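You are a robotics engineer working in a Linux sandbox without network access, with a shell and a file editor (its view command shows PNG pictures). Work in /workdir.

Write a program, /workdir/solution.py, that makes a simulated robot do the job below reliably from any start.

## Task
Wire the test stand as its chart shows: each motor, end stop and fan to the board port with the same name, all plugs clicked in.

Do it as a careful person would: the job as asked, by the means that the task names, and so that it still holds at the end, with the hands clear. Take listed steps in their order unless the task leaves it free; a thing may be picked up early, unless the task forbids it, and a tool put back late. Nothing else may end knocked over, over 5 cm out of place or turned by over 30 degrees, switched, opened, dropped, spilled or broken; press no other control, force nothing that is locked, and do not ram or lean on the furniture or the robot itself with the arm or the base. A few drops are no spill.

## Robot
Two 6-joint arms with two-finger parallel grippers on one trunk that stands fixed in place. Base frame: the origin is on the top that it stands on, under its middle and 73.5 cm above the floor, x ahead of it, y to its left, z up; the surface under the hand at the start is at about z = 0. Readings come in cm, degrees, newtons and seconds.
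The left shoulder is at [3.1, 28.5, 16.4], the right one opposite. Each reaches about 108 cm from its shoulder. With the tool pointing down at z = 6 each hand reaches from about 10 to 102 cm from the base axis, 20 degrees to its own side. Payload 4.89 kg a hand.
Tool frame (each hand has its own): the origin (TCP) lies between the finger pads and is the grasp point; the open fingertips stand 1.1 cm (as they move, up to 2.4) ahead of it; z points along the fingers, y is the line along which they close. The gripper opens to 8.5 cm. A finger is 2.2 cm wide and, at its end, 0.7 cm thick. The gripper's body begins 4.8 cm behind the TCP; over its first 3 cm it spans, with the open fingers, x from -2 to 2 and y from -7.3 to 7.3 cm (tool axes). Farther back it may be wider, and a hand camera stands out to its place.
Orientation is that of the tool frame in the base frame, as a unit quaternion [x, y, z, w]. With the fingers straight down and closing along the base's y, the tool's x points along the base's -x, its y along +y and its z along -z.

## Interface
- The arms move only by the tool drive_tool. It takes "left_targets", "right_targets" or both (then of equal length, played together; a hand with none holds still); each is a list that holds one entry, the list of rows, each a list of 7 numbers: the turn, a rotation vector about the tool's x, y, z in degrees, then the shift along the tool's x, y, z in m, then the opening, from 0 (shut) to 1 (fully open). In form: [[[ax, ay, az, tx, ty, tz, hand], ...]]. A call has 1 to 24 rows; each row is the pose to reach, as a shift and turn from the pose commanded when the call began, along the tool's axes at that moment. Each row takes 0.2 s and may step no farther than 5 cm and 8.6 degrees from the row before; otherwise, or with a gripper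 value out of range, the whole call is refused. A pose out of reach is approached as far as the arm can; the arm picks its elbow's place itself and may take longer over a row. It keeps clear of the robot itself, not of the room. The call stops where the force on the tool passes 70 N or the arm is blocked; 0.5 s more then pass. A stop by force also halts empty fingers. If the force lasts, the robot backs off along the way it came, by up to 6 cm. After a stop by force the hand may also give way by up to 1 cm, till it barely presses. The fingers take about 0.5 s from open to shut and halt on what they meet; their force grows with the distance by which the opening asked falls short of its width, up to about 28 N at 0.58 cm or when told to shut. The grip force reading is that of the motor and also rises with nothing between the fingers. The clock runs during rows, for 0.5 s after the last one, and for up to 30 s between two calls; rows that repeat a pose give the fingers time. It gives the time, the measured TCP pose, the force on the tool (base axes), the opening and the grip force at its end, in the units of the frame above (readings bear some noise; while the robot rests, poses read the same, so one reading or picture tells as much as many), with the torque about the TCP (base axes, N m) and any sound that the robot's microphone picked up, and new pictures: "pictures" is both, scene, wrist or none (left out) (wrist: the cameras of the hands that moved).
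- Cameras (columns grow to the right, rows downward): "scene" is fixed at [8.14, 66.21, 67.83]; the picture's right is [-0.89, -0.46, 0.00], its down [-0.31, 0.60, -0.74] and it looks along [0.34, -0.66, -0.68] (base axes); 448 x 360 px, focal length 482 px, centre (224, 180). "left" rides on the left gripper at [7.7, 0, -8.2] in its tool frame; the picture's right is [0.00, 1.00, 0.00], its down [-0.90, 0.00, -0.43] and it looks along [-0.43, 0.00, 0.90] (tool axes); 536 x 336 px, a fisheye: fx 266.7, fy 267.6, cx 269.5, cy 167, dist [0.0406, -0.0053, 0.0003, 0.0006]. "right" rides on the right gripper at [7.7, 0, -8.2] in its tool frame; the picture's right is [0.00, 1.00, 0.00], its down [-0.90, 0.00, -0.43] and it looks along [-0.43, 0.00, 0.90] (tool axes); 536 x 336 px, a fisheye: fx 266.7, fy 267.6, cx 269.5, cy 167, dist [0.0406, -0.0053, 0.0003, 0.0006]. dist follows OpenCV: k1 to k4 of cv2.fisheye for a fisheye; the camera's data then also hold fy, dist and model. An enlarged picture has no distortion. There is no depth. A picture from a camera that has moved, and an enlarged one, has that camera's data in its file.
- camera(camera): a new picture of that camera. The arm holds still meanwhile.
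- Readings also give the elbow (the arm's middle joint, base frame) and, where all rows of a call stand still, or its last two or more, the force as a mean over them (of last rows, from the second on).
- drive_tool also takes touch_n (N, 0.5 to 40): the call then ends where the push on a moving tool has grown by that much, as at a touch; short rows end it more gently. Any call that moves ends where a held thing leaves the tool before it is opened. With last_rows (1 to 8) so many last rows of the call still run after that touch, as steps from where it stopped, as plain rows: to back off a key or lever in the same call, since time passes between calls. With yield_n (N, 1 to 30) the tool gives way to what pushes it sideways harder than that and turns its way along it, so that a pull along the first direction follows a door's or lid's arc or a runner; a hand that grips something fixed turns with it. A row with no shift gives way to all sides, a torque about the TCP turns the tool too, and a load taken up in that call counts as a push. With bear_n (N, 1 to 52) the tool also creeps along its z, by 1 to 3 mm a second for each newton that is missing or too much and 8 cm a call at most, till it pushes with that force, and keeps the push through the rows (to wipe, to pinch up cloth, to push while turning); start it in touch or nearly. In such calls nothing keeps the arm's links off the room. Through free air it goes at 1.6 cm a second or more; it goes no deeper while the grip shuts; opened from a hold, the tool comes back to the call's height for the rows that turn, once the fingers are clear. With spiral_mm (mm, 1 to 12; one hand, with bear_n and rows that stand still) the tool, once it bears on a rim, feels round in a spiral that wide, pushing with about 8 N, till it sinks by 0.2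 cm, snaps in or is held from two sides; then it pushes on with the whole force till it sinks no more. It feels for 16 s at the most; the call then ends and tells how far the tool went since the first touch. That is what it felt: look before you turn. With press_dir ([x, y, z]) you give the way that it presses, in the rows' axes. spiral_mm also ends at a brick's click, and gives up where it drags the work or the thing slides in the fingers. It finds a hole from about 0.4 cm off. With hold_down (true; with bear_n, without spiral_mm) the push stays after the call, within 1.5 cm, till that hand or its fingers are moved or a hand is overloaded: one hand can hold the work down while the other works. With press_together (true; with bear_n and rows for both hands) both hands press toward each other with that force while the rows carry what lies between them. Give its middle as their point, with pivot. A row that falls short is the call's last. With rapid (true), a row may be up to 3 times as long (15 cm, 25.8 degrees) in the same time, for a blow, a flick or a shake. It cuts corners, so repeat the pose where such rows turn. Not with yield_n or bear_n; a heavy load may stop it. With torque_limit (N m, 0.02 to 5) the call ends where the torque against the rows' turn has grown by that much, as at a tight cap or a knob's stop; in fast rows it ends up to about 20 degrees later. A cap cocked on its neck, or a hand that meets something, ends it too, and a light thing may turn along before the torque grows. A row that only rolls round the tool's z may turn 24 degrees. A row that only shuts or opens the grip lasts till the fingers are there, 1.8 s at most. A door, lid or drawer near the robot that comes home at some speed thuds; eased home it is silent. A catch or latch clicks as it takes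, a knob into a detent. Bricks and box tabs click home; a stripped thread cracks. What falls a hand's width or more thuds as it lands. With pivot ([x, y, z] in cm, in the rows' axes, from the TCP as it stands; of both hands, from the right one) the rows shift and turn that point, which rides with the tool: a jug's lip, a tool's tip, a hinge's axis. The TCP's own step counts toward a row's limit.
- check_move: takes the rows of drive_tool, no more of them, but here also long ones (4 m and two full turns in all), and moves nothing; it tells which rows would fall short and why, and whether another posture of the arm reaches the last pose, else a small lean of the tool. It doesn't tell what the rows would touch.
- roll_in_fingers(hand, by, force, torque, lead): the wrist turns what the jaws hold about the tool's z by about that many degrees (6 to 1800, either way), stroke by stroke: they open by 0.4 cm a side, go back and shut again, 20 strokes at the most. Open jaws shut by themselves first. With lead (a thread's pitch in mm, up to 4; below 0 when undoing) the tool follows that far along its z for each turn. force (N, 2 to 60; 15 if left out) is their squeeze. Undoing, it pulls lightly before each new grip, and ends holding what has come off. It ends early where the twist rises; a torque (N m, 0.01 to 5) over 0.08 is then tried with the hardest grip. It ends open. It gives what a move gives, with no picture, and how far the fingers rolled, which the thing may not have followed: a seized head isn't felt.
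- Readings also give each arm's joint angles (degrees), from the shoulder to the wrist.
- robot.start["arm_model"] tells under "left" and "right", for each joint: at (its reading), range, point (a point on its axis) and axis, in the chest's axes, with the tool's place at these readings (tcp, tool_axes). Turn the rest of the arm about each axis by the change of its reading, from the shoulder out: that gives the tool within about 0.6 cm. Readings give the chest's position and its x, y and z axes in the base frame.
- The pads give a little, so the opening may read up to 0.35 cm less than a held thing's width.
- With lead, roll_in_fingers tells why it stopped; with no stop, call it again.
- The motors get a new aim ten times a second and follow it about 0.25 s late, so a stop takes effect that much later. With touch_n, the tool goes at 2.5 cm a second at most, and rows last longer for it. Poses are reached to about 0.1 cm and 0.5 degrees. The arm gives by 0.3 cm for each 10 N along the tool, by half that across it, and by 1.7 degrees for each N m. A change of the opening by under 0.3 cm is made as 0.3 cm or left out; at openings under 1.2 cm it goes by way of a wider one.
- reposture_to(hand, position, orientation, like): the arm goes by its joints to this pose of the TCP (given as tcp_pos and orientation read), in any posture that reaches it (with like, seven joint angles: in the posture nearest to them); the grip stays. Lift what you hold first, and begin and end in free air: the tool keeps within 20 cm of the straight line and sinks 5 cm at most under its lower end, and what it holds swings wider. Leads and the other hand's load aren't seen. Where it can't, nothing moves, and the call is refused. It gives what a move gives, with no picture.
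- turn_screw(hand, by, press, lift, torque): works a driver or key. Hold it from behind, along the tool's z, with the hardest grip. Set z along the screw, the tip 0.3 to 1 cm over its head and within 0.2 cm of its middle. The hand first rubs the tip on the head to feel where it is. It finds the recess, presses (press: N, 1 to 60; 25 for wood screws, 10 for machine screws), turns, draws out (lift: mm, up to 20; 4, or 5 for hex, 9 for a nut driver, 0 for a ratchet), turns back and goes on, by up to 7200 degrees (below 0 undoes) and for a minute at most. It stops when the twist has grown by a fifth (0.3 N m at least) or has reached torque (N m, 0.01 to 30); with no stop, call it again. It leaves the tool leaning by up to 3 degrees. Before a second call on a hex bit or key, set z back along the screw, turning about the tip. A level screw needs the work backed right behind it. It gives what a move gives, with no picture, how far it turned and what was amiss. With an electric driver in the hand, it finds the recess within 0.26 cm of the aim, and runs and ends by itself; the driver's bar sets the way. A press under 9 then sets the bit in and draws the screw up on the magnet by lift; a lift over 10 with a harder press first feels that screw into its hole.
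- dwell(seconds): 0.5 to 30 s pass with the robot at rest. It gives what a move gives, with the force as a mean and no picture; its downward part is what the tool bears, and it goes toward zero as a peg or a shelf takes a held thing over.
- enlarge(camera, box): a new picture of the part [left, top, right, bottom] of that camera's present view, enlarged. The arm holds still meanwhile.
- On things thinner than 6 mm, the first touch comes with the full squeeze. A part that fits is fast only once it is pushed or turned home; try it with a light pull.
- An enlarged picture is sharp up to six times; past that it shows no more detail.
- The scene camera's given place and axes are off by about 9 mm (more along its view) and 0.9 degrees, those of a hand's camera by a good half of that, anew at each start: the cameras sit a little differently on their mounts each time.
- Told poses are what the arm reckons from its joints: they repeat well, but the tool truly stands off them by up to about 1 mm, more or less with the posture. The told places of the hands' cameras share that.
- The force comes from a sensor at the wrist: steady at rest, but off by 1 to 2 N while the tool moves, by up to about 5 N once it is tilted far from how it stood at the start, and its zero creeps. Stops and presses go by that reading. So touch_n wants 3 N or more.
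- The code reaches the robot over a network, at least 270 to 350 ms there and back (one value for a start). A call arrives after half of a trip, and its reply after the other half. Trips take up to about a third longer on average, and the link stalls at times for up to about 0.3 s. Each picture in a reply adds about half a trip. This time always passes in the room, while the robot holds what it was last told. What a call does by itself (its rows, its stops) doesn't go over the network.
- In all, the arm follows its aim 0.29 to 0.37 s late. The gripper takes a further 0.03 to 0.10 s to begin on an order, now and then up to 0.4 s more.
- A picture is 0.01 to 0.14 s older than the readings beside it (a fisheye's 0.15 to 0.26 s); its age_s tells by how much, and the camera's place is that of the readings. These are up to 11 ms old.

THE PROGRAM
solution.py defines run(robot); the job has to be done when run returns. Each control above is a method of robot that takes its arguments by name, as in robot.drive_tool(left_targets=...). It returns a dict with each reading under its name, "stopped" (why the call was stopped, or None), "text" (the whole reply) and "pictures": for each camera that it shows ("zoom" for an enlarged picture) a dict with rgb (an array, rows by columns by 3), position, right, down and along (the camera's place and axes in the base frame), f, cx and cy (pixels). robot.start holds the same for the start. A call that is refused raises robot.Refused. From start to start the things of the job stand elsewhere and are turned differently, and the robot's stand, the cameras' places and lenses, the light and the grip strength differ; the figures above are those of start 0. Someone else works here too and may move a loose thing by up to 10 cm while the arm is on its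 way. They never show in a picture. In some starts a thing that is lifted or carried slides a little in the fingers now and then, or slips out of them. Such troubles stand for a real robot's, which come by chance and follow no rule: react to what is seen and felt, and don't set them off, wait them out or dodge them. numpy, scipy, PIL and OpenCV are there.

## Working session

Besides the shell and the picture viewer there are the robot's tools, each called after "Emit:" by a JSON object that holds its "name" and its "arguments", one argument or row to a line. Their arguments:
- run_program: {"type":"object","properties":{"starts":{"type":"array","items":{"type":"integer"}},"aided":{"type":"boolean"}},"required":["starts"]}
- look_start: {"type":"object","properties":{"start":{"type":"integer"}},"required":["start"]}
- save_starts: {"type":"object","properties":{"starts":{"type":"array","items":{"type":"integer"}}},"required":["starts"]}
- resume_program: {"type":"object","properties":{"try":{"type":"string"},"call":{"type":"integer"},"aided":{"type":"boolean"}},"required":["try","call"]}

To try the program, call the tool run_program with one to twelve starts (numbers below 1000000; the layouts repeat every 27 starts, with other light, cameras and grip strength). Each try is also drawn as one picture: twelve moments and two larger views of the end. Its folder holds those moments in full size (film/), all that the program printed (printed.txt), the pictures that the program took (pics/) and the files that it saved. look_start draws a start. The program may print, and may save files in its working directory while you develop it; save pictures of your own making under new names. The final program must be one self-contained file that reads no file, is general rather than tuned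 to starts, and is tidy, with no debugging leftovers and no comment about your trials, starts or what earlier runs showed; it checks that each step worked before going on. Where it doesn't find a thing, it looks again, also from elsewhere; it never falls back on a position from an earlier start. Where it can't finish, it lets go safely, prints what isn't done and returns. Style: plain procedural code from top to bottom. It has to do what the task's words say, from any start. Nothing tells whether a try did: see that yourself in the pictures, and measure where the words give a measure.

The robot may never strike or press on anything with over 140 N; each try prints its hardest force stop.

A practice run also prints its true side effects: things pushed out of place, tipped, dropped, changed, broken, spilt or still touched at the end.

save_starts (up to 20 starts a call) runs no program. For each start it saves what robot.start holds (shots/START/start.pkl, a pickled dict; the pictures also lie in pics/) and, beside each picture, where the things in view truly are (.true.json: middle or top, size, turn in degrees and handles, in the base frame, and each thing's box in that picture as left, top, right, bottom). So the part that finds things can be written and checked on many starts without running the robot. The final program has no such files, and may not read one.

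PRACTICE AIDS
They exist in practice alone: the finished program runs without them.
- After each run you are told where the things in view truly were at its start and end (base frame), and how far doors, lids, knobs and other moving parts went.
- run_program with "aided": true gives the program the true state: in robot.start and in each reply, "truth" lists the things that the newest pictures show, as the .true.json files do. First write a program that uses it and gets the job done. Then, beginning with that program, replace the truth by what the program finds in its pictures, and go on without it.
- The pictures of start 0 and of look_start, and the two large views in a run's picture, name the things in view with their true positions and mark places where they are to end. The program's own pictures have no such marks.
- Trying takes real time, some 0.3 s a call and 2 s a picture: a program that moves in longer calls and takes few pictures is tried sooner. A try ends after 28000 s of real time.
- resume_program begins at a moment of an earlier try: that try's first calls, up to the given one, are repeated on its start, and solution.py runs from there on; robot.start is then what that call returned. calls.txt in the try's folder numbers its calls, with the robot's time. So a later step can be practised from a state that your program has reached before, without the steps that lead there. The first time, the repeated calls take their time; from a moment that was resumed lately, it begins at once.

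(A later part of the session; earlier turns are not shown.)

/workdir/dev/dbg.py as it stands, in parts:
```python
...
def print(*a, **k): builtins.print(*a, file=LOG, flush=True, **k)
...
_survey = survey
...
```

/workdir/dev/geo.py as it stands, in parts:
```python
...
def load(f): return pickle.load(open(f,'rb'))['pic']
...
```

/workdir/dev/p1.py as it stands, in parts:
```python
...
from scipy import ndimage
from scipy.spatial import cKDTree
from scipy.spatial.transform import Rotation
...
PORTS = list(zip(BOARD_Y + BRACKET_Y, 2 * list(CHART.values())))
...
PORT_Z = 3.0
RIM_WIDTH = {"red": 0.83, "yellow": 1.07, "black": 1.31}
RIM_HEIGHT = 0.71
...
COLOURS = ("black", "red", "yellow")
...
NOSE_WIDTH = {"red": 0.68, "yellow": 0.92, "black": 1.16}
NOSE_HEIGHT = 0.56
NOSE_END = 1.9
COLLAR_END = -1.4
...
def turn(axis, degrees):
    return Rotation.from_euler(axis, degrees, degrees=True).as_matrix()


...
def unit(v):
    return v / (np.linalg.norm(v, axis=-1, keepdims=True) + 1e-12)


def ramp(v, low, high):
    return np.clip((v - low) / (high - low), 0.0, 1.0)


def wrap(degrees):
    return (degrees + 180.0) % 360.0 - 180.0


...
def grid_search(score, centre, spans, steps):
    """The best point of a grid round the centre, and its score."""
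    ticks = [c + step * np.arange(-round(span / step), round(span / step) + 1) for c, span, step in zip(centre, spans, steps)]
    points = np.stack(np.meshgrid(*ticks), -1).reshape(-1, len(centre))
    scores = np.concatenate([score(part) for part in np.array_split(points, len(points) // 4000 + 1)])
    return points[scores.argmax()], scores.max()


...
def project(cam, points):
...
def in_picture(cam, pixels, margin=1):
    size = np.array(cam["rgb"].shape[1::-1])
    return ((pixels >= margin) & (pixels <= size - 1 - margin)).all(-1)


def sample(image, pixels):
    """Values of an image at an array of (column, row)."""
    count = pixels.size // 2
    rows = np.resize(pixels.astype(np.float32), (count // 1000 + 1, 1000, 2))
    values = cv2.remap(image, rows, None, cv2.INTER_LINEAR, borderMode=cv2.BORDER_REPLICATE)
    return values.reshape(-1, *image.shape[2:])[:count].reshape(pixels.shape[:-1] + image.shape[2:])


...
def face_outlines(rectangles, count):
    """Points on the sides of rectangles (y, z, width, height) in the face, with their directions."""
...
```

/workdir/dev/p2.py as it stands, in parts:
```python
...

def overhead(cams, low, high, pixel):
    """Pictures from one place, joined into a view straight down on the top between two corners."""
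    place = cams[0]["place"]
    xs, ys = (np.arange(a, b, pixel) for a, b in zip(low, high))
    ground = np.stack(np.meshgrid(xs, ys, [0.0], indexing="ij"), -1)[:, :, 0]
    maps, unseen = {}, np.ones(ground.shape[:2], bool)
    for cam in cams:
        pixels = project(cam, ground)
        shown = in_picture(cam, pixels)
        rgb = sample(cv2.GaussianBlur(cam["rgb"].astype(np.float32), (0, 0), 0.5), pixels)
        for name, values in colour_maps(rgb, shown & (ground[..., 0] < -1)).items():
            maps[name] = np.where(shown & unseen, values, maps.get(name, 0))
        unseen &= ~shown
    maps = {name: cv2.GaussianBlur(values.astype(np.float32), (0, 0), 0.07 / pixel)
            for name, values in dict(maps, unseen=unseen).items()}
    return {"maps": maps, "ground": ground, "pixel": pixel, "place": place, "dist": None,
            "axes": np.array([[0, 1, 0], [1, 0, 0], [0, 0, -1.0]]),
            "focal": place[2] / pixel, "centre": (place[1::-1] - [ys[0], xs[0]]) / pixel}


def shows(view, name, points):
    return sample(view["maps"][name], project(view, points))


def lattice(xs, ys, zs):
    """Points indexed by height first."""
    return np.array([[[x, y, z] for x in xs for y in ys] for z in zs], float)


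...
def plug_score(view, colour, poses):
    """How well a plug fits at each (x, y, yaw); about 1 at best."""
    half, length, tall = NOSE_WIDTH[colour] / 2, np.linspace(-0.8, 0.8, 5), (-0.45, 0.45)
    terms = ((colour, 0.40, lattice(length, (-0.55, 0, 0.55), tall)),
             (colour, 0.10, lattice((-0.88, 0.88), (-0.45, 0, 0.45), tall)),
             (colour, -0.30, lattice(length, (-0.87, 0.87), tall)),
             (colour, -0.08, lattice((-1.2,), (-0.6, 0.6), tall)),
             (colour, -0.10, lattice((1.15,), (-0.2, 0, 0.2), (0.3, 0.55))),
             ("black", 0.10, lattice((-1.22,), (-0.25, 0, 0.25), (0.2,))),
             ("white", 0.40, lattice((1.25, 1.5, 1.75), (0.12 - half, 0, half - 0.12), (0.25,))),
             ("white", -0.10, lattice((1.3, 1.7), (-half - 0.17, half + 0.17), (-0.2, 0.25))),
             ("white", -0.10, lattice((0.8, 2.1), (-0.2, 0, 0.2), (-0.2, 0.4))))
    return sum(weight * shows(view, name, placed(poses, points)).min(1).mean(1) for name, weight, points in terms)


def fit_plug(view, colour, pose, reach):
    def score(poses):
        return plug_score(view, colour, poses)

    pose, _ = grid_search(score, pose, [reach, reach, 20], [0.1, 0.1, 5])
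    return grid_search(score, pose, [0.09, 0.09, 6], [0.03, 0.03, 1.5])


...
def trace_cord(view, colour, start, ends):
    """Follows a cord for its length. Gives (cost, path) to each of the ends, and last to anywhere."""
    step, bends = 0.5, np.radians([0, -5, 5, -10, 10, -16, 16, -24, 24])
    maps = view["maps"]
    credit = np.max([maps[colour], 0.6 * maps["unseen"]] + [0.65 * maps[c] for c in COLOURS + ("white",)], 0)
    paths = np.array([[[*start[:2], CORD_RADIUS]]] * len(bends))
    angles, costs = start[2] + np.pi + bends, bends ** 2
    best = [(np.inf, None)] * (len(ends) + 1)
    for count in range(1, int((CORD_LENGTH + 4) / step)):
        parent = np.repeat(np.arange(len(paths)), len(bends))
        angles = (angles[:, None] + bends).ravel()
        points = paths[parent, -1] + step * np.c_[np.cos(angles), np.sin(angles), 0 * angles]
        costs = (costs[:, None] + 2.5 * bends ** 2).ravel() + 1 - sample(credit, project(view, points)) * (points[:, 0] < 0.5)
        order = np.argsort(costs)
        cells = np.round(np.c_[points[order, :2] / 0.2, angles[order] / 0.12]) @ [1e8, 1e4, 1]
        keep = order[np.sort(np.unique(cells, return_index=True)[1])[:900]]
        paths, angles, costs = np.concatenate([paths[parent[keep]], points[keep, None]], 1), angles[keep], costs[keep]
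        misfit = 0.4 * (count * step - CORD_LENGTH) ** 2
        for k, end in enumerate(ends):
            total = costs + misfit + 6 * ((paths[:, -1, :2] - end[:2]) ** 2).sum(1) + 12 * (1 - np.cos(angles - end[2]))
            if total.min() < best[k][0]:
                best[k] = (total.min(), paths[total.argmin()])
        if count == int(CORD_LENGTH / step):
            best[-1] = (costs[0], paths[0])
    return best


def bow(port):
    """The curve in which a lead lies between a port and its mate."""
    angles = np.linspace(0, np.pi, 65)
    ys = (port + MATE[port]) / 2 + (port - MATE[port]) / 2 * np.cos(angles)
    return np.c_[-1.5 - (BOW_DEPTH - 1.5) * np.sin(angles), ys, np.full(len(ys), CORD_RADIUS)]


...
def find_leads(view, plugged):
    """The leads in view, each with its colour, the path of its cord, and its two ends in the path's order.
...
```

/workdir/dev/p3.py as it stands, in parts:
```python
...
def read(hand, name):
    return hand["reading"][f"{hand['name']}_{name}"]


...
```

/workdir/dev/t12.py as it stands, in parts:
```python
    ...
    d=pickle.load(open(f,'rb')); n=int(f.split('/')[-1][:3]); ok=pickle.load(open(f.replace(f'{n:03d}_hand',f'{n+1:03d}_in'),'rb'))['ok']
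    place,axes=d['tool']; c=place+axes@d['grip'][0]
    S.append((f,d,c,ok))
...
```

View /workdir/v/a.png

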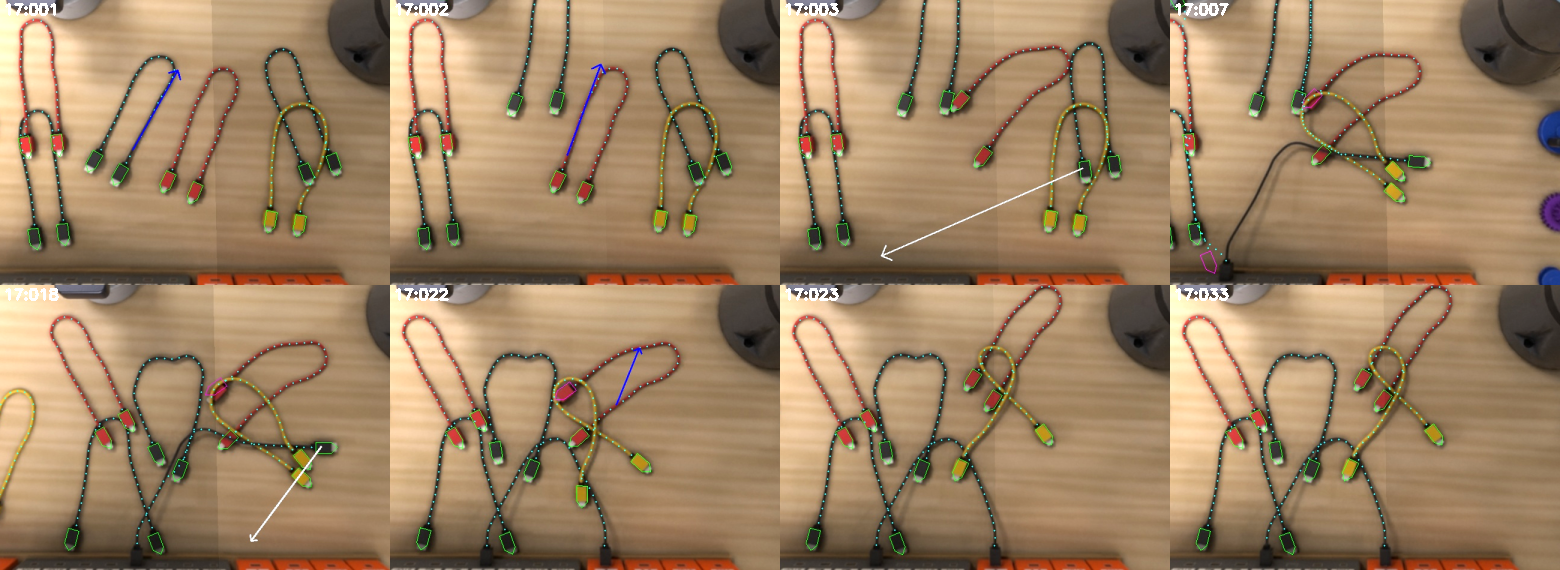

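```bash
cd /workdir/dev; cat > t13.py <<'E'
import pickle,sys,time
exec(open('p1.py').read()+open('p2.py').read())
np.set_printoptions(suppress=True,precision=1,linewidth=170)
ims=[]
for a in sys.argv[1:]:
    s,n=a.split(':'); d=pickle.load(open(f'../runs/015_start{s}/{int(n):03d}_survey.pkl','rb'))
    view=overhead(*d['args']); m=view['maps']
    im=np.dstack([m['black']+m['white'],m['black']+m['yellow'],m['black']+m['yellow']+m['red']])
    im=(im.clip(0,1)*255).astype(np.uint8)
    for l in find_leads(view,d['plugged']):
        for p in project(view,l['path'])[::2]: cv2.circle(im,tuple(p.round().astype(int)),1,(0,200,0),-1)
    ims.append(im[130:,200:-200])
cv2.imwrite('../v/a.png',np.hstack(ims))
E
python3 t13.py 17:7 0:33 9:33
```

```text
(no output)
```

View /workdir/v/a.png

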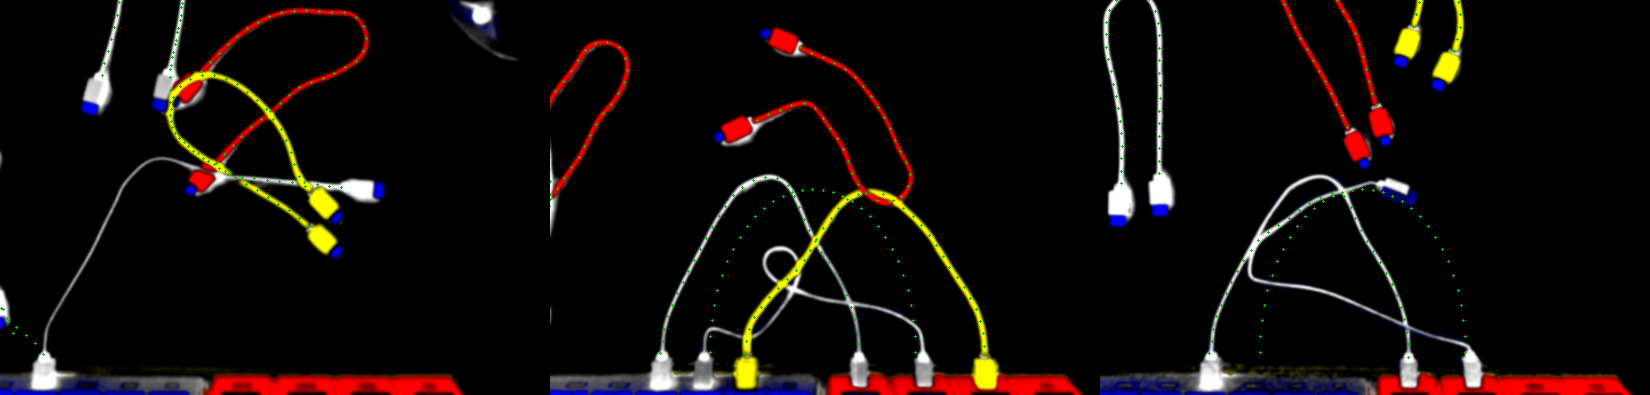

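```bash
cd /workdir/dev
python3 - <<'E'
s=open('p1.py').read()
s=s.replace("NOSE_END = 1.9","NOSE_END = 1.8").replace("from scipy.spatial import cKDTree","from scipy.spatial import ConvexHull, cKDTree")
open('p1.py','w').write(s)
s=open('p2.py').read()
s=s.replace('''("white", 0.40, lattice((1.25, 1.5, 1.75), (0.12 - half, 0, half - 0.12), (0.25,))),
             ("white", -0.10, lattice((1.3, 1.7), (-half - 0.17, half + 0.17), (-0.2, 0.25))),
             ("white", -0.10, lattice((0.8, 2.1), (-0.2, 0, 0.2), (-0.2, 0.4))))''','''("white", 0.30, lattice((1.2, 1.42, 1.65), (-0.18, 0, 0.18), (0.25,))),
             ("white", 0.10, lattice((1.2, 1.42, 1.65), (0.12 - half, half - 0.12), (0.25,))),
             ("white", -0.10, lattice((1.25, 1.6), (-half - 0.17, half + 0.17), (-0.2, 0.25))),
             ("white", -0.10, lattice((0.8, 2.0), (-0.2, 0, 0.2), (-0.2, 0.4))))''')
s=s.replace('''    return grid_search(score, pose, [0.09, 0.09, 6], [0.03, 0.03, 1.5])
''','''    pose, quality = grid_search(score, pose, [0.09, 0.09, 6], [0.03, 0.03, 1.5])
    return np.array([*pose[:2], wrap(pose[2])]), quality
''')
s=s.replace('''np.radians([0, -5, 5, -10, 10, -16, 16, -24, 24])''','''np.radians([0, -5, 5, -11, 11, -19, 19, -32, 32])''')
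s=s.replace('''    credit = np.max([maps[colour], 0.6 * maps["unseen"]] + [0.65 * maps[c] for c in COLOURS + ("white",)], 0)
''','''    credit = np.max([0.8 * ramp(maps[colour], 0.05, 0.4) + 0.2 * maps[colour], 0.6 * maps["unseen"], 0.6 * maps["thing"]], 0)
''')
s=s.replace('''def overhead(cams, low, high, pixel):
    """Pictures from one place, joined into a view straight down on the top between two corners."""''','''def overhead(cams, low, high, pixel, hidden=lambda ground: False):
    """Pictures from one place, joined into a view straight down on the top between two corners."""''')
s=s.replace("        shown = in_picture(cam, pixels)\n        rgb","        shown = in_picture(cam, pixels) & np.logical_not(hidden(ground))\n        rgb")
s=s.replace('''def bow(port):''','''def occupied(view, port):
    """Whether the back of a plug stands out over the top before a port; None if that isn't in view."""
    back = lattice([-1.9], port + np.array([-0.4, 0, 0.4]), (2.6, 2.9))
    return None if shows(view, "unseen", back).max() > 0.1 else bool(shows(view, dict(PORTS)[port], back).mean() > 0.25)


def bow(port):''')
open('p2.py','w').write(s)
E
cat > p2b.py <<'E'


# ---------------------------------------------------------------- the plug in the hand

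def edge_maps(cam):
    """How strongly each pixel is a level edge, an upright edge, and the far edge of something white."""
    logs = np.log(cv2.GaussianBlur(cam["rgb"].astype(np.float32), (0, 0), 1.2) + 12)
    down = cv2.GaussianBlur(cv2.Sobel(logs, cv2.CV_32F, 0, 1) / 8, (0, 1), 4)
    right = cv2.GaussianBlur(cv2.Sobel(logs, cv2.CV_32F, 1, 0) / 8, (1, 0), 0, sigmaY=3)
    return [s / (s + 0.03) for s in (np.linalg.norm(down, axis=2), np.linalg.norm(right, axis=2), np.maximum(-down[..., 2], 0))]


def held_score(cam, maps, colour, poses):
    """How well the edges of a plug, seen from behind and above, fit at each (x, y, z, pitch)."""
    level, upright, white = maps
    half, pitches = NOSE_WIDTH[colour] / 2, turn("y", poses[:, 3:]).transpose(0, 2, 1)

    def pixels(xs, ys, zs):
        return project(cam, poses[:, None, :3] + lattice(xs, ys, zs).reshape(-1, 3) @ pitches)

    front, tip = pixels([0.965], (-0.55, -0.25, 0, 0.25, 0.55), [0.6]), pixels([NOSE_END], (0.12 - half, 0, half - 0.12), [0.28])
    body = ((level, 1.0, pixels([-0.935], (-0.56, -0.5, 0.5, 0.56), [-0.6])),
            (level, 0.8, pixels([-0.99], (-0.5, -0.25, 0, 0.25, 0.5), [0.6])),
            (level, 1.2, front),
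            (level, 0.5, pixels([COLLAR_END], (-0.27, 0.27), [-0.4])),
            (level, 0.5, pixels([-1.0], (-0.2, 0, 0.2), [0.49])),
            (upright, 0.6, pixels([-1.25], (-0.4, 0.4), (-0.15, 0, 0.15))),
            (upright, 0.8, pixels((-0.7, -0.3, 0.1, 0.5), (-0.7, 0.7), [0.55])))
    nose = ((white, 1.0, tip), (upright, 0.6, pixels((1.55, 1.7), (-half, half), [0.28])))
    body, nose = (sum(weight * sample(image, points).mean(1) for image, weight, points in terms) for terms in (body, nose))
    shown = ramp(tip[..., 1].mean(1) - front[..., 1].mean(1), 2, 6)
    return (body + shown * nose + (1 - shown) * 0.17 * body) / 7


def fit_held(cam, colour, centre):
    """The (x, y, z, pitch) of the plug between the fingers, and how well it fits.

    The picture tells little along the line of sight, so the plug's x is kept near the one given.
    """
    maps = edge_maps(cam)
    ways = np.array([[0, 0, 1, 0], [0, 1, 0, 0], [0, 0, 0, 1], [*unit(centre - cam["place"]), 0]])

    def score(steps):
        offsets = steps @ ways
        return held_score(cam, maps, colour, offsets + [*centre, 0]) - 0.015 * np.log1p((offsets / [0.1, 0.4, 0.5, 20]) ** 2).sum(1)

    step, _ = grid_search(score, [0, 0, 6, 0], [1.1, 0.36, 30, 0], [0.035, 0.03, 2, 1])
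    step, _ = grid_search(score, step, [0.06, 0.03, 4, 0.6], [0.02, 0.015, 1, 0.075])
    pose = step @ ways + [*centre, 0]
    return pose, held_score(cam, maps, colour, pose[None])[0]


def fit_port(cam, colour, port):
    """The middle of a port's light rim, and how well it shows."""
    blue = np.log(cv2.GaussianBlur(cam["rgb"][..., 2].astype(np.float32), (0, 0), 1.0) + 12)
    points, _, outward = face_outlines([(port, PORT_Z, RIM_WIDTH[colour], RIM_HEIGHT)], 7)

    def score(steps):
        rim, inner, outer = (sample(blue, project(cam, steps[:, None] + points + d * outward)) for d in (0, -0.08, 0.08))
        return np.tanh(np.maximum(rim - np.maximum(inner, outer), 0) / 0.4).mean(1)

    step, _ = grid_search(score, [0, 0, 0], [0, 0.5, 0.5], [1, 0.02, 0.02])
    step, quality = grid_search(score, step, [0, 0.02, 0.02], [1, 0.005, 0.005])
    return step + [0, port, PORT_Z], quality
E
sed -i "s/c=place+axes@d\['grip'\]\[0\]/c=place+axes@d['grip'][0]+[.06,0,0]/" t12.py
python3 t12.py > /tmp/o.txt; grep XX /tmp/o.txt; python3 - <<'E'
import re,numpy as np
A=np.array([[float(x) for x in re.findall(r'-?\d+\.\d*',l)] for l in open('/tmp/o.txt') if ' ok ' in l])
np.set_printoptions(suppress=True,precision=3)
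print(np.percentile(A,[0,5,50,95,100],axis=0)); print(np.percentile(A[:,2]-A[:,6],[0,5,50,95,100]))
E
```

```text
0/055 b XX [ 0.    0.17  0.38 -4.  ] 0.63 [0.1  0.08] 0.9
0/067 b XX [ 0.    0.18  0.23 17.  ] 0.65 [0.11 0.08] 0.92
17/069 y XX [-0.06 -0.18  0.19 13.  ] 0.67 [-0.08  0.04] 0.88
17/086 r XX [ 0.12 -0.16 -0.07  1.  ] 0.8 [-0.07  0.08] 0.87
2/068 y XX [0.   0.15 0.02 2.  ] 0.8 [0.07 0.02] 0.92
22/019 b XX [ 0.06 -0.24  0.01  2.  ] 0.8 [-0.08  0.05] 0.81
22/059 y XX [ 0.   -0.23  0.    2.  ] 0.78 [-0.07  0.01] 0.94
22/099 b XX [0.   0.09 0.07 8.  ] 0.77 [0.07 0.01] 0.96
22/103 b XX [ 0.06  0.07  0.16 13.  ] 0.73 [0.09 0.05] 0.82
5/082 y XX [ 0.    0.25 -0.04  2.  ] 0.82 [0.08 0.04] 0.9
5/090 y XX [ 0.06  0.24  0.11 10.  ] 0.73 [0.08 0.06] 0.67
5/122 r XX [0.   0.25 0.04 0.  ] 0.85 [0.07 0.04] 0.94
5/131 r XX [0.18 0.3  0.06 8.  ] 0.8 [0.08 0.03] 0.95
[[-0.06  -0.26  -0.17  -3.     0.69  -0.1   -0.04   0.69 ]
 [ 0.    -0.225 -0.107  1.     0.78  -0.09   0.     0.71 ]
 [ 0.    -0.07   0.     2.     0.82  -0.05   0.04   0.92 ]
 [ 0.158  0.232  0.077  4.     0.85   0.1    0.08   0.97 ]
 [ 0.3    0.27   0.14   8.     0.86   0.12   0.1    0.99 ]]
[-0.21  -0.16  -0.035  0.048  0.09 ]
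```

```bash
cd /workdir/dev; ls -la; cat build.sh; wc -l p1.py p2.py p2b.py p3.py p4.py dbg.py
```

```text
total 188
drwxr-xr-x 2 agent agent  4096 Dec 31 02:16 .
drwxr-xr-x 9 agent agent  4096 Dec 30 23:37 ..
-rw-r--r-- 1 agent agent  3013 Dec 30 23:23 base0.py
-rwxr-xr-x 1 agent agent   225 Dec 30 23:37 build.sh
-rw-r--r-- 1 agent agent  3685 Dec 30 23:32 cal009.pkl
-rw-r--r-- 1 agent agent  4977 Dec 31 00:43 dbg.py
-rw-r--r-- 1 agent agent   961 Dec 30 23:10 geo.py
-rw-r--r-- 1 agent agent  1352 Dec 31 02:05 lg.py
-rw-r--r-- 1 agent agent   585 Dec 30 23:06 mont.py
-rw-r--r-- 1 agent agent 11149 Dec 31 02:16 p1.py
-rw-r--r-- 1 agent agent 10498 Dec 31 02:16 p2.py
-rw-r--r-- 1 agent agent  9057 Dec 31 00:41 p2_old.py
-rw-r--r-- 1 agent agent  3478 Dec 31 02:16 p2b.py
-rw-r--r-- 1 agent agent  6421 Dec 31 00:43 p3.py
-rw-r--r-- 1 agent agent 15850 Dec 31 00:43 p4.py
-rw-r--r-- 1 agent agent  8834 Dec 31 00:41 p4_old.py
-rw-r--r-- 1 agent agent   876 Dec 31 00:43 surv.py
-rw-r--r-- 1 agent agent   672 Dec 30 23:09 t1.py
-rw-r--r-- 1 agent agent   727 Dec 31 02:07 t10.py
-rw-r--r-- 1 agent agent  1067 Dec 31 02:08 t11.py
-rw-r--r-- 1 agent agent  1346 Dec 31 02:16 t12.py
-rw-r--r-- 1 agent agent   669 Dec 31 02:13 t13.py
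-rw-r--r-- 1 agent agent   530 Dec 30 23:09 t2.py
-rw-r--r-- 1 agent agent  3910 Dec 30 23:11 t3.py
-rw-r--r-- 1 agent agent   548 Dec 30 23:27 t4.py
-rw-r--r-- 1 agent agent  1037 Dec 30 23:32 t5.py
-rw-r--r-- 1 agent agent  1430 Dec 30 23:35 t6.py
-rw-r--r-- 1 agent agent  1139 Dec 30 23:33 t7.py
-rw-r--r-- 1 agent agent  1076 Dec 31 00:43 t8.py
-rw-r--r-- 1 agent agent  1129 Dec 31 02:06 t9.py
-rw-r--r-- 1 agent agent  1496 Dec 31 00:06 x1.py
-rw-r--r-- 1 agent agent  4651 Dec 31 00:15 x2.py
-rw-r--r-- 1 agent agent   992 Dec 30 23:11 x_ba.npy
#!/bin/bash
cd /workdir/dev
if [ "$1" = final ]; then cat p1.py p2.py p3.py p4.py > ../solution.py; else cat p1.py p2.py p3.py p4.py dbg.py $1 > ../solution.py; fi
python3 -m py_compile ../solution.py && wc -l ../solution.py
  254 p1.py
  187 p2.py
   64 p2b.py
  155 p3.py
  329 p4.py
   94 dbg.py
 1083 total
```

```bash
cd /workdir/dev; cat p1.py
```

```text
"""Wires the test stand: every lead from its bracket to the board port of the same name.

Lengths are in cm. The stand's frame has x into its face, y to the left and its origin on
the top, under the middle of the face. A plug's frame has its origin in the middle of the
body and x towards the nose.
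"""
import itertools

import cv2
import numpy as np
from scipy import ndimage
from scipy.spatial import ConvexHull, cKDTree
from scipy.spatial.transform import Rotation

SIDE = {"left": 1, "right": -1}

# The chart, and the ports from left to right.
CHART = {"HEAD FAN": "red", "X STOP": "yellow", "X": "black", "Y": "black",
         "Z": "black", "E": "black", "Y STOP": "yellow", "PART FAN": "red"}
BOARD_Y = [11.2, 8.0, 4.8, 1.6, -1.6, -4.8, -8.0, -11.2]
BRACKET_Y = [30.4, 25.8, 21.2, 16.4, -16.4, -21.2, -25.8, -30.4]
PORTS = list(zip(BOARD_Y + BRACKET_Y, 2 * list(CHART.values())))
MATE = dict(zip(BOARD_Y + BRACKET_Y, BRACKET_Y + BOARD_Y))
PORT_Z = 3.0
RIM_WIDTH = {"red": 0.83, "yellow": 1.07, "black": 1.31}
RIM_HEIGHT = 0.71
LABEL_WIDTH, LABEL_HEIGHT, LABEL_Z = 2.72, 1.63, 5.1

# The leads.
COLOURS = ("black", "red", "yellow")
BODY = np.array([1.0, 0.7, 0.6])
NOSE_WIDTH = {"red": 0.68, "yellow": 0.92, "black": 1.16}
NOSE_HEIGHT = 0.56
NOSE_END = 1.8
COLLAR_END = -1.4
CORD_RADIUS = 0.18
CORD_LENGTH = 32.0
BOW_DEPTH = 14.5

# The hands.
FULL_OPENING = 8.5
FINGERTIP = 2.35
FINGER_WIDTH, FINGER_THICKNESS = 2.2, 0.7
CAMERA_PLACE = np.array([7.7, 0.0, -8.2])
CAMERA_AXIS = np.array([-0.429, 0.0, 0.903])
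LEAN = 14.0
STIFFNESS = 28.0
UP = np.array([0.0, 0.0, 1.0])


# ---------------------------------------------------------------- geometry

def turn(axis, degrees):
    return Rotation.from_euler(axis, degrees, degrees=True).as_matrix()


def spin(vector):
    return Rotation.from_rotvec(vector).as_matrix()


def unit(v):
    return v / (np.linalg.norm(v, axis=-1, keepdims=True) + 1e-12)


def ramp(v, low, high):
    return np.clip((v - low) / (high - low), 0.0, 1.0)


def wrap(degrees):
    return (degrees + 180.0) % 360.0 - 180.0


def heading(axes):
    return float(np.degrees(np.arctan2(axes[1, 0], axes[0, 0])))


def tool_axes(yaw=0.0, lean=0.0, roll=0.0):
    """Fingers down, then rolled, leant back from the heading and turned to it."""
    return turn("z", yaw) @ turn("x", roll) @ turn("y", 180.0 - lean)


def grid_search(score, centre, spans, steps):
    """The best point of a grid round the centre, and its score."""
    ticks = [c + step * np.arange(-round(span / step), round(span / step) + 1) for c, span, step in zip(centre, spans, steps)]
    points = np.stack(np.meshgrid(*ticks), -1).reshape(-1, len(centre))
    scores = np.concatenate([score(part) for part in np.array_split(points, len(points) // 4000 + 1)])
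    return points[scores.argmax()], scores.max()


def robust_fit(residuals, start, spread, noise, centre=None):
    """One linearised fit that discounts outliers, with a normal prior of the given spread."""
    centre = start if centre is None else centre
    first = residuals(start)
    slopes = np.array([(residuals(start + 1e-3 * s * e) - first) / 1e-3
                       for s, e in zip(spread, np.eye(len(start)))]).T
    step = np.zeros(len(start))
    for width in (20, 10, 5, 3, 2, 2, 2, 2):
        weight = 1 / (noise ** 2 + ((first + slopes @ step) / width) ** 2)
        normal = slopes.T @ (slopes * weight[:, None]) + np.eye(len(start))
        step = -np.linalg.solve(normal, slopes.T @ (weight * first) + (start - centre) / spread)
    return start + step * spread


# ---------------------------------------------------------------- cameras

def camera(picture):
    """A picture with its camera, in the base frame as the robot tells it."""
    u, _, v = np.linalg.svd(np.array([picture["right"], picture["down"], picture["along"]]).T)
    return {"rgb": picture["rgb"], "place": np.array(picture["position"], float), "axes": u @ v,
            "focal": np.array([picture["f"], picture.get("fy", picture["f"])]),
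            "centre": np.array([picture["cx"], picture["cy"]]) - 0.5,
            "dist": picture.get("dist") if picture.get("model") == "fisheye" else None}


def remount(cam, error):
    """The camera shifted and turned along its own axes."""
    return dict(cam, place=cam["place"] + cam["axes"] @ error[:3], axes=cam["axes"] @ spin(error[3:]))


def seen_from(cam, origin, axes):
    """The camera in another frame."""
    return dict(cam, place=(cam["place"] - origin) @ axes, axes=axes.T @ cam["axes"])


def project(cam, points):
    q = (points - cam["place"]) @ cam["axes"]
    if cam["dist"] is None:
        flat = q[..., :2] / np.maximum(q[..., 2:], 1e-3)
    else:
        angle = np.arctan2(np.linalg.norm(q[..., :2], axis=-1, keepdims=True), q[..., 2:])
        flat = unit(q[..., :2]) * angle * np.polyval([*cam["dist"][::-1], 1.0], angle ** 2)
    return cam["centre"] + cam["focal"] * flat


def in_picture(cam, pixels, margin=1):
    size = np.array(cam["rgb"].shape[1::-1])
    return ((pixels >= margin) & (pixels <= size - 1 - margin)).all(-1)


def sample(image, pixels):
    """Values of an image at an array of (column, row)."""
    count = pixels.size // 2
    rows = np.resize(pixels.astype(np.float32), (count // 1000 + 1, 1000, 2))
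    values = cv2.remap(image, rows, None, cv2.INTER_LINEAR, borderMode=cv2.BORDER_REPLICATE)
    return values.reshape(-1, *image.shape[2:])[:count].reshape(pixels.shape[:-1] + image.shape[2:])


def brightness(cam):
    grey = cv2.cvtColor(cam["rgb"].astype(np.float32), cv2.COLOR_RGB2GRAY)
    return cv2.GaussianBlur(grey, (0, 0), 0.7)


def find_edges(cam, image, points, along, outward, reach, least, ridge=0.0):
    """Looks across a model's edges for a fall in the image, or for a light line of half width `ridge`.

    Gives the pixels found, the directions searched and which of them are sound.
    """
    pixels = project(cam, points)
    tangent = unit(project(cam, points + 0.01 * along) - pixels)
    normal = tangent[:, ::-1] * [-1, 1]
    normal *= np.sign(((project(cam, points + 0.01 * outward) - pixels) * normal).sum(1, keepdims=True))
    gap = int(round(2 * ridge)) if ridge else 2
    offsets = np.arange(-int(2 * reach) - gap, int(2 * reach) + gap + 1) / 2
    line = pixels[:, None] + offsets[:, None] * normal[:, None]
    profile = np.mean([sample(image, line + k * tangent[:, None]) for k in range(-2, 3)], 0)
    inner, outer = profile[:, :-2 * gap], profile[:, 2 * gap:]
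    score = profile[:, gap:-gap] - np.maximum(inner, outer) if ridge else inner - outer
    offsets = offsets[gap:-gap]
    best = (score * np.exp(-0.5 * (offsets / reach) ** 2)).argmax(1).clip(1, len(offsets) - 2)
    before, peak, after = (score[np.arange(len(best)), best + k] for k in (-1, 0, 1))
    shift = offsets[best] + (0.25 * (after - before) / np.maximum(2 * peak - before - after, 1e-6)).clip(-1, 1)
    sound = (peak > least) & (abs(shift) < reach - 0.5) & in_picture(cam, line).all(1)
    return pixels + shift[:, None] * normal, normal, sound


# ---------------------------------------------------------------- the stand

def face_outlines(rectangles, count):
    """Points on the sides of rectangles (y, z, width, height) in the face, with their directions."""
    points, along, outward = [], [], []
    for (y, z, width, height), sign, t in itertools.product(rectangles, (1, -1), np.linspace(-0.75, 0.75, count)):
        points += [[0, y + sign * width / 2, z + t * height / 2], [0, y + t * width / 2, z + sign * height / 2]]
        along += [[0, 0, 1], [0, 1, 0]]
        outward += [[0, sign, 0], [0, 0, sign]]
    return np.array(points, float), np.array(along, float), np.array(outward, float)


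def label_outlines(ys, count=7):
    return face_outlines([(y, LABEL_Z, LABEL_WIDTH, LABEL_HEIGHT) for y in ys], count)


def locate_stand(cams):
    """Rough (x, y, z, yaw) of the stand from its orange brackets and green board, or None."""
    brackets = np.array([[0, y + d, 3.0] for y in BRACKET_Y for d in (-1.5, 1.5)]
                        + [[x, y + d, 6.3] for y in BRACKET_Y[2:6] for d in (-1.5, 0, 1.5) for x in (0.5, 1.7)])
    beside = np.array([[0.5, y, z] for y in (-33.6, -13.2, 13.2, 33.6) for z in (3.0, 6.3)]
                      + [[x, y, z] for y in BRACKET_Y[2:6] for x, z in ((-0.6, 0.3), (3.0, 7.0))])
    board = np.array([[x, y, 6.5] for x in (1.0, 4.5) for y in np.arange(-11, 12, 2)])
    marks = []
    for cam in cams:
        r, g, b = cv2.GaussianBlur(cam["rgb"].astype(np.float32) + 4, (0, 0), 1).transpose(2, 0, 1)
        marks.append((ramp(r / g, 1.6, 2.4) * ramp(g / b, 1.1, 1.5), ramp(g / r, 1.05, 1.4)))

    def score(poses):
        total = 0
        for points, mark, weight in ((brackets, 0, 1.0), (beside, 0, -0.8), (board, 1, 0.4)):
            world = poses[:, None, :3] + points @ turn("z", poses[:, 3:]).transpose(0, 2, 1)
            total += weight * np.mean([sample(m[mark], project(cam, world)) for cam, m in zip(cams, marks)], (0, 2))
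        return total

    stand, _ = grid_search(score, [45, 0, 0, 0], [14, 24, 0, 12], [0.5, 0.8, 1, 2])
    stand, quality = grid_search(score, stand, [1.5, 1.5, 0, 3], [0.15, 0.15, 1, 0.5])
    return stand if quality > 0.5 else None


def label_offset(cam, image):
    """By how much the labels in a picture stand off their expected places."""
    points, _, outward = label_outlines(BOARD_Y + BRACKET_Y, 2)
    shown = in_picture(cam, project(cam, points), 20)
    points, outward = points[shown], outward[shown]
    ways = np.array([unit(points.mean(0) - cam["place"]), [0, 1, 0], UP])

    def score(steps):
        inner, outer = (sample(image, project(cam, (steps @ ways)[:, None] + points + d * outward)) for d in (-0.14, 0.14))
        return np.clip(inner - outer, -0.3, 0.3).mean(1)

    return grid_search(score, [0, 0, 0], [2.4, 1.5, 2.4], [0.4, 0.1, 0.1])[0] @ ways


def calibrate(cams, stand):
    """Fits the stand's pose and the camera's mounting error to the labels in several pictures.

    Gives both, with the share of the labels' edges that agree.
    """
    points, along, outward = label_outlines(BOARD_Y + BRACKET_Y)
    images = [np.log(brightness(cam) + 10) for cam in cams]
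    spread = np.array([2, 2, 0.03, 3] + 3 * [0.5] + 3 * [0.01] + len(cams) * (3 * [0.004] + 3 * [0.0001]))
    x = centre = np.r_[stand, np.zeros(len(spread) - 4)]

    def views(x):
        return [seen_from(remount(cam, x[4:10] + x[10 + 6 * i:16 + 6 * i]), x[:3], turn("z", x[3]))
                for i, cam in enumerate(cams)]

    def residuals(x):
        return np.concatenate([((project(cam, points[sound]) - pixels[sound]) * normal[sound]).sum(1)
                               for cam, (pixels, normal, sound) in zip(views(x), found)])

    for reach in (6, 5, 3, 3):
        found = [find_edges(cam, image, points + (label_offset(cam, image) if reach == 6 else 0), along, outward, reach, 0.08)
                 for cam, image in zip(views(x), images)]
        x = robust_fit(residuals, x, spread, 0.5, centre)
    shown = sum(in_picture(cam, project(cam, points), 5).sum() for cam in views(x))
    return x[:4], x[4:10], (abs(residuals(x)) < 1).sum() / max(shown, 1)
```

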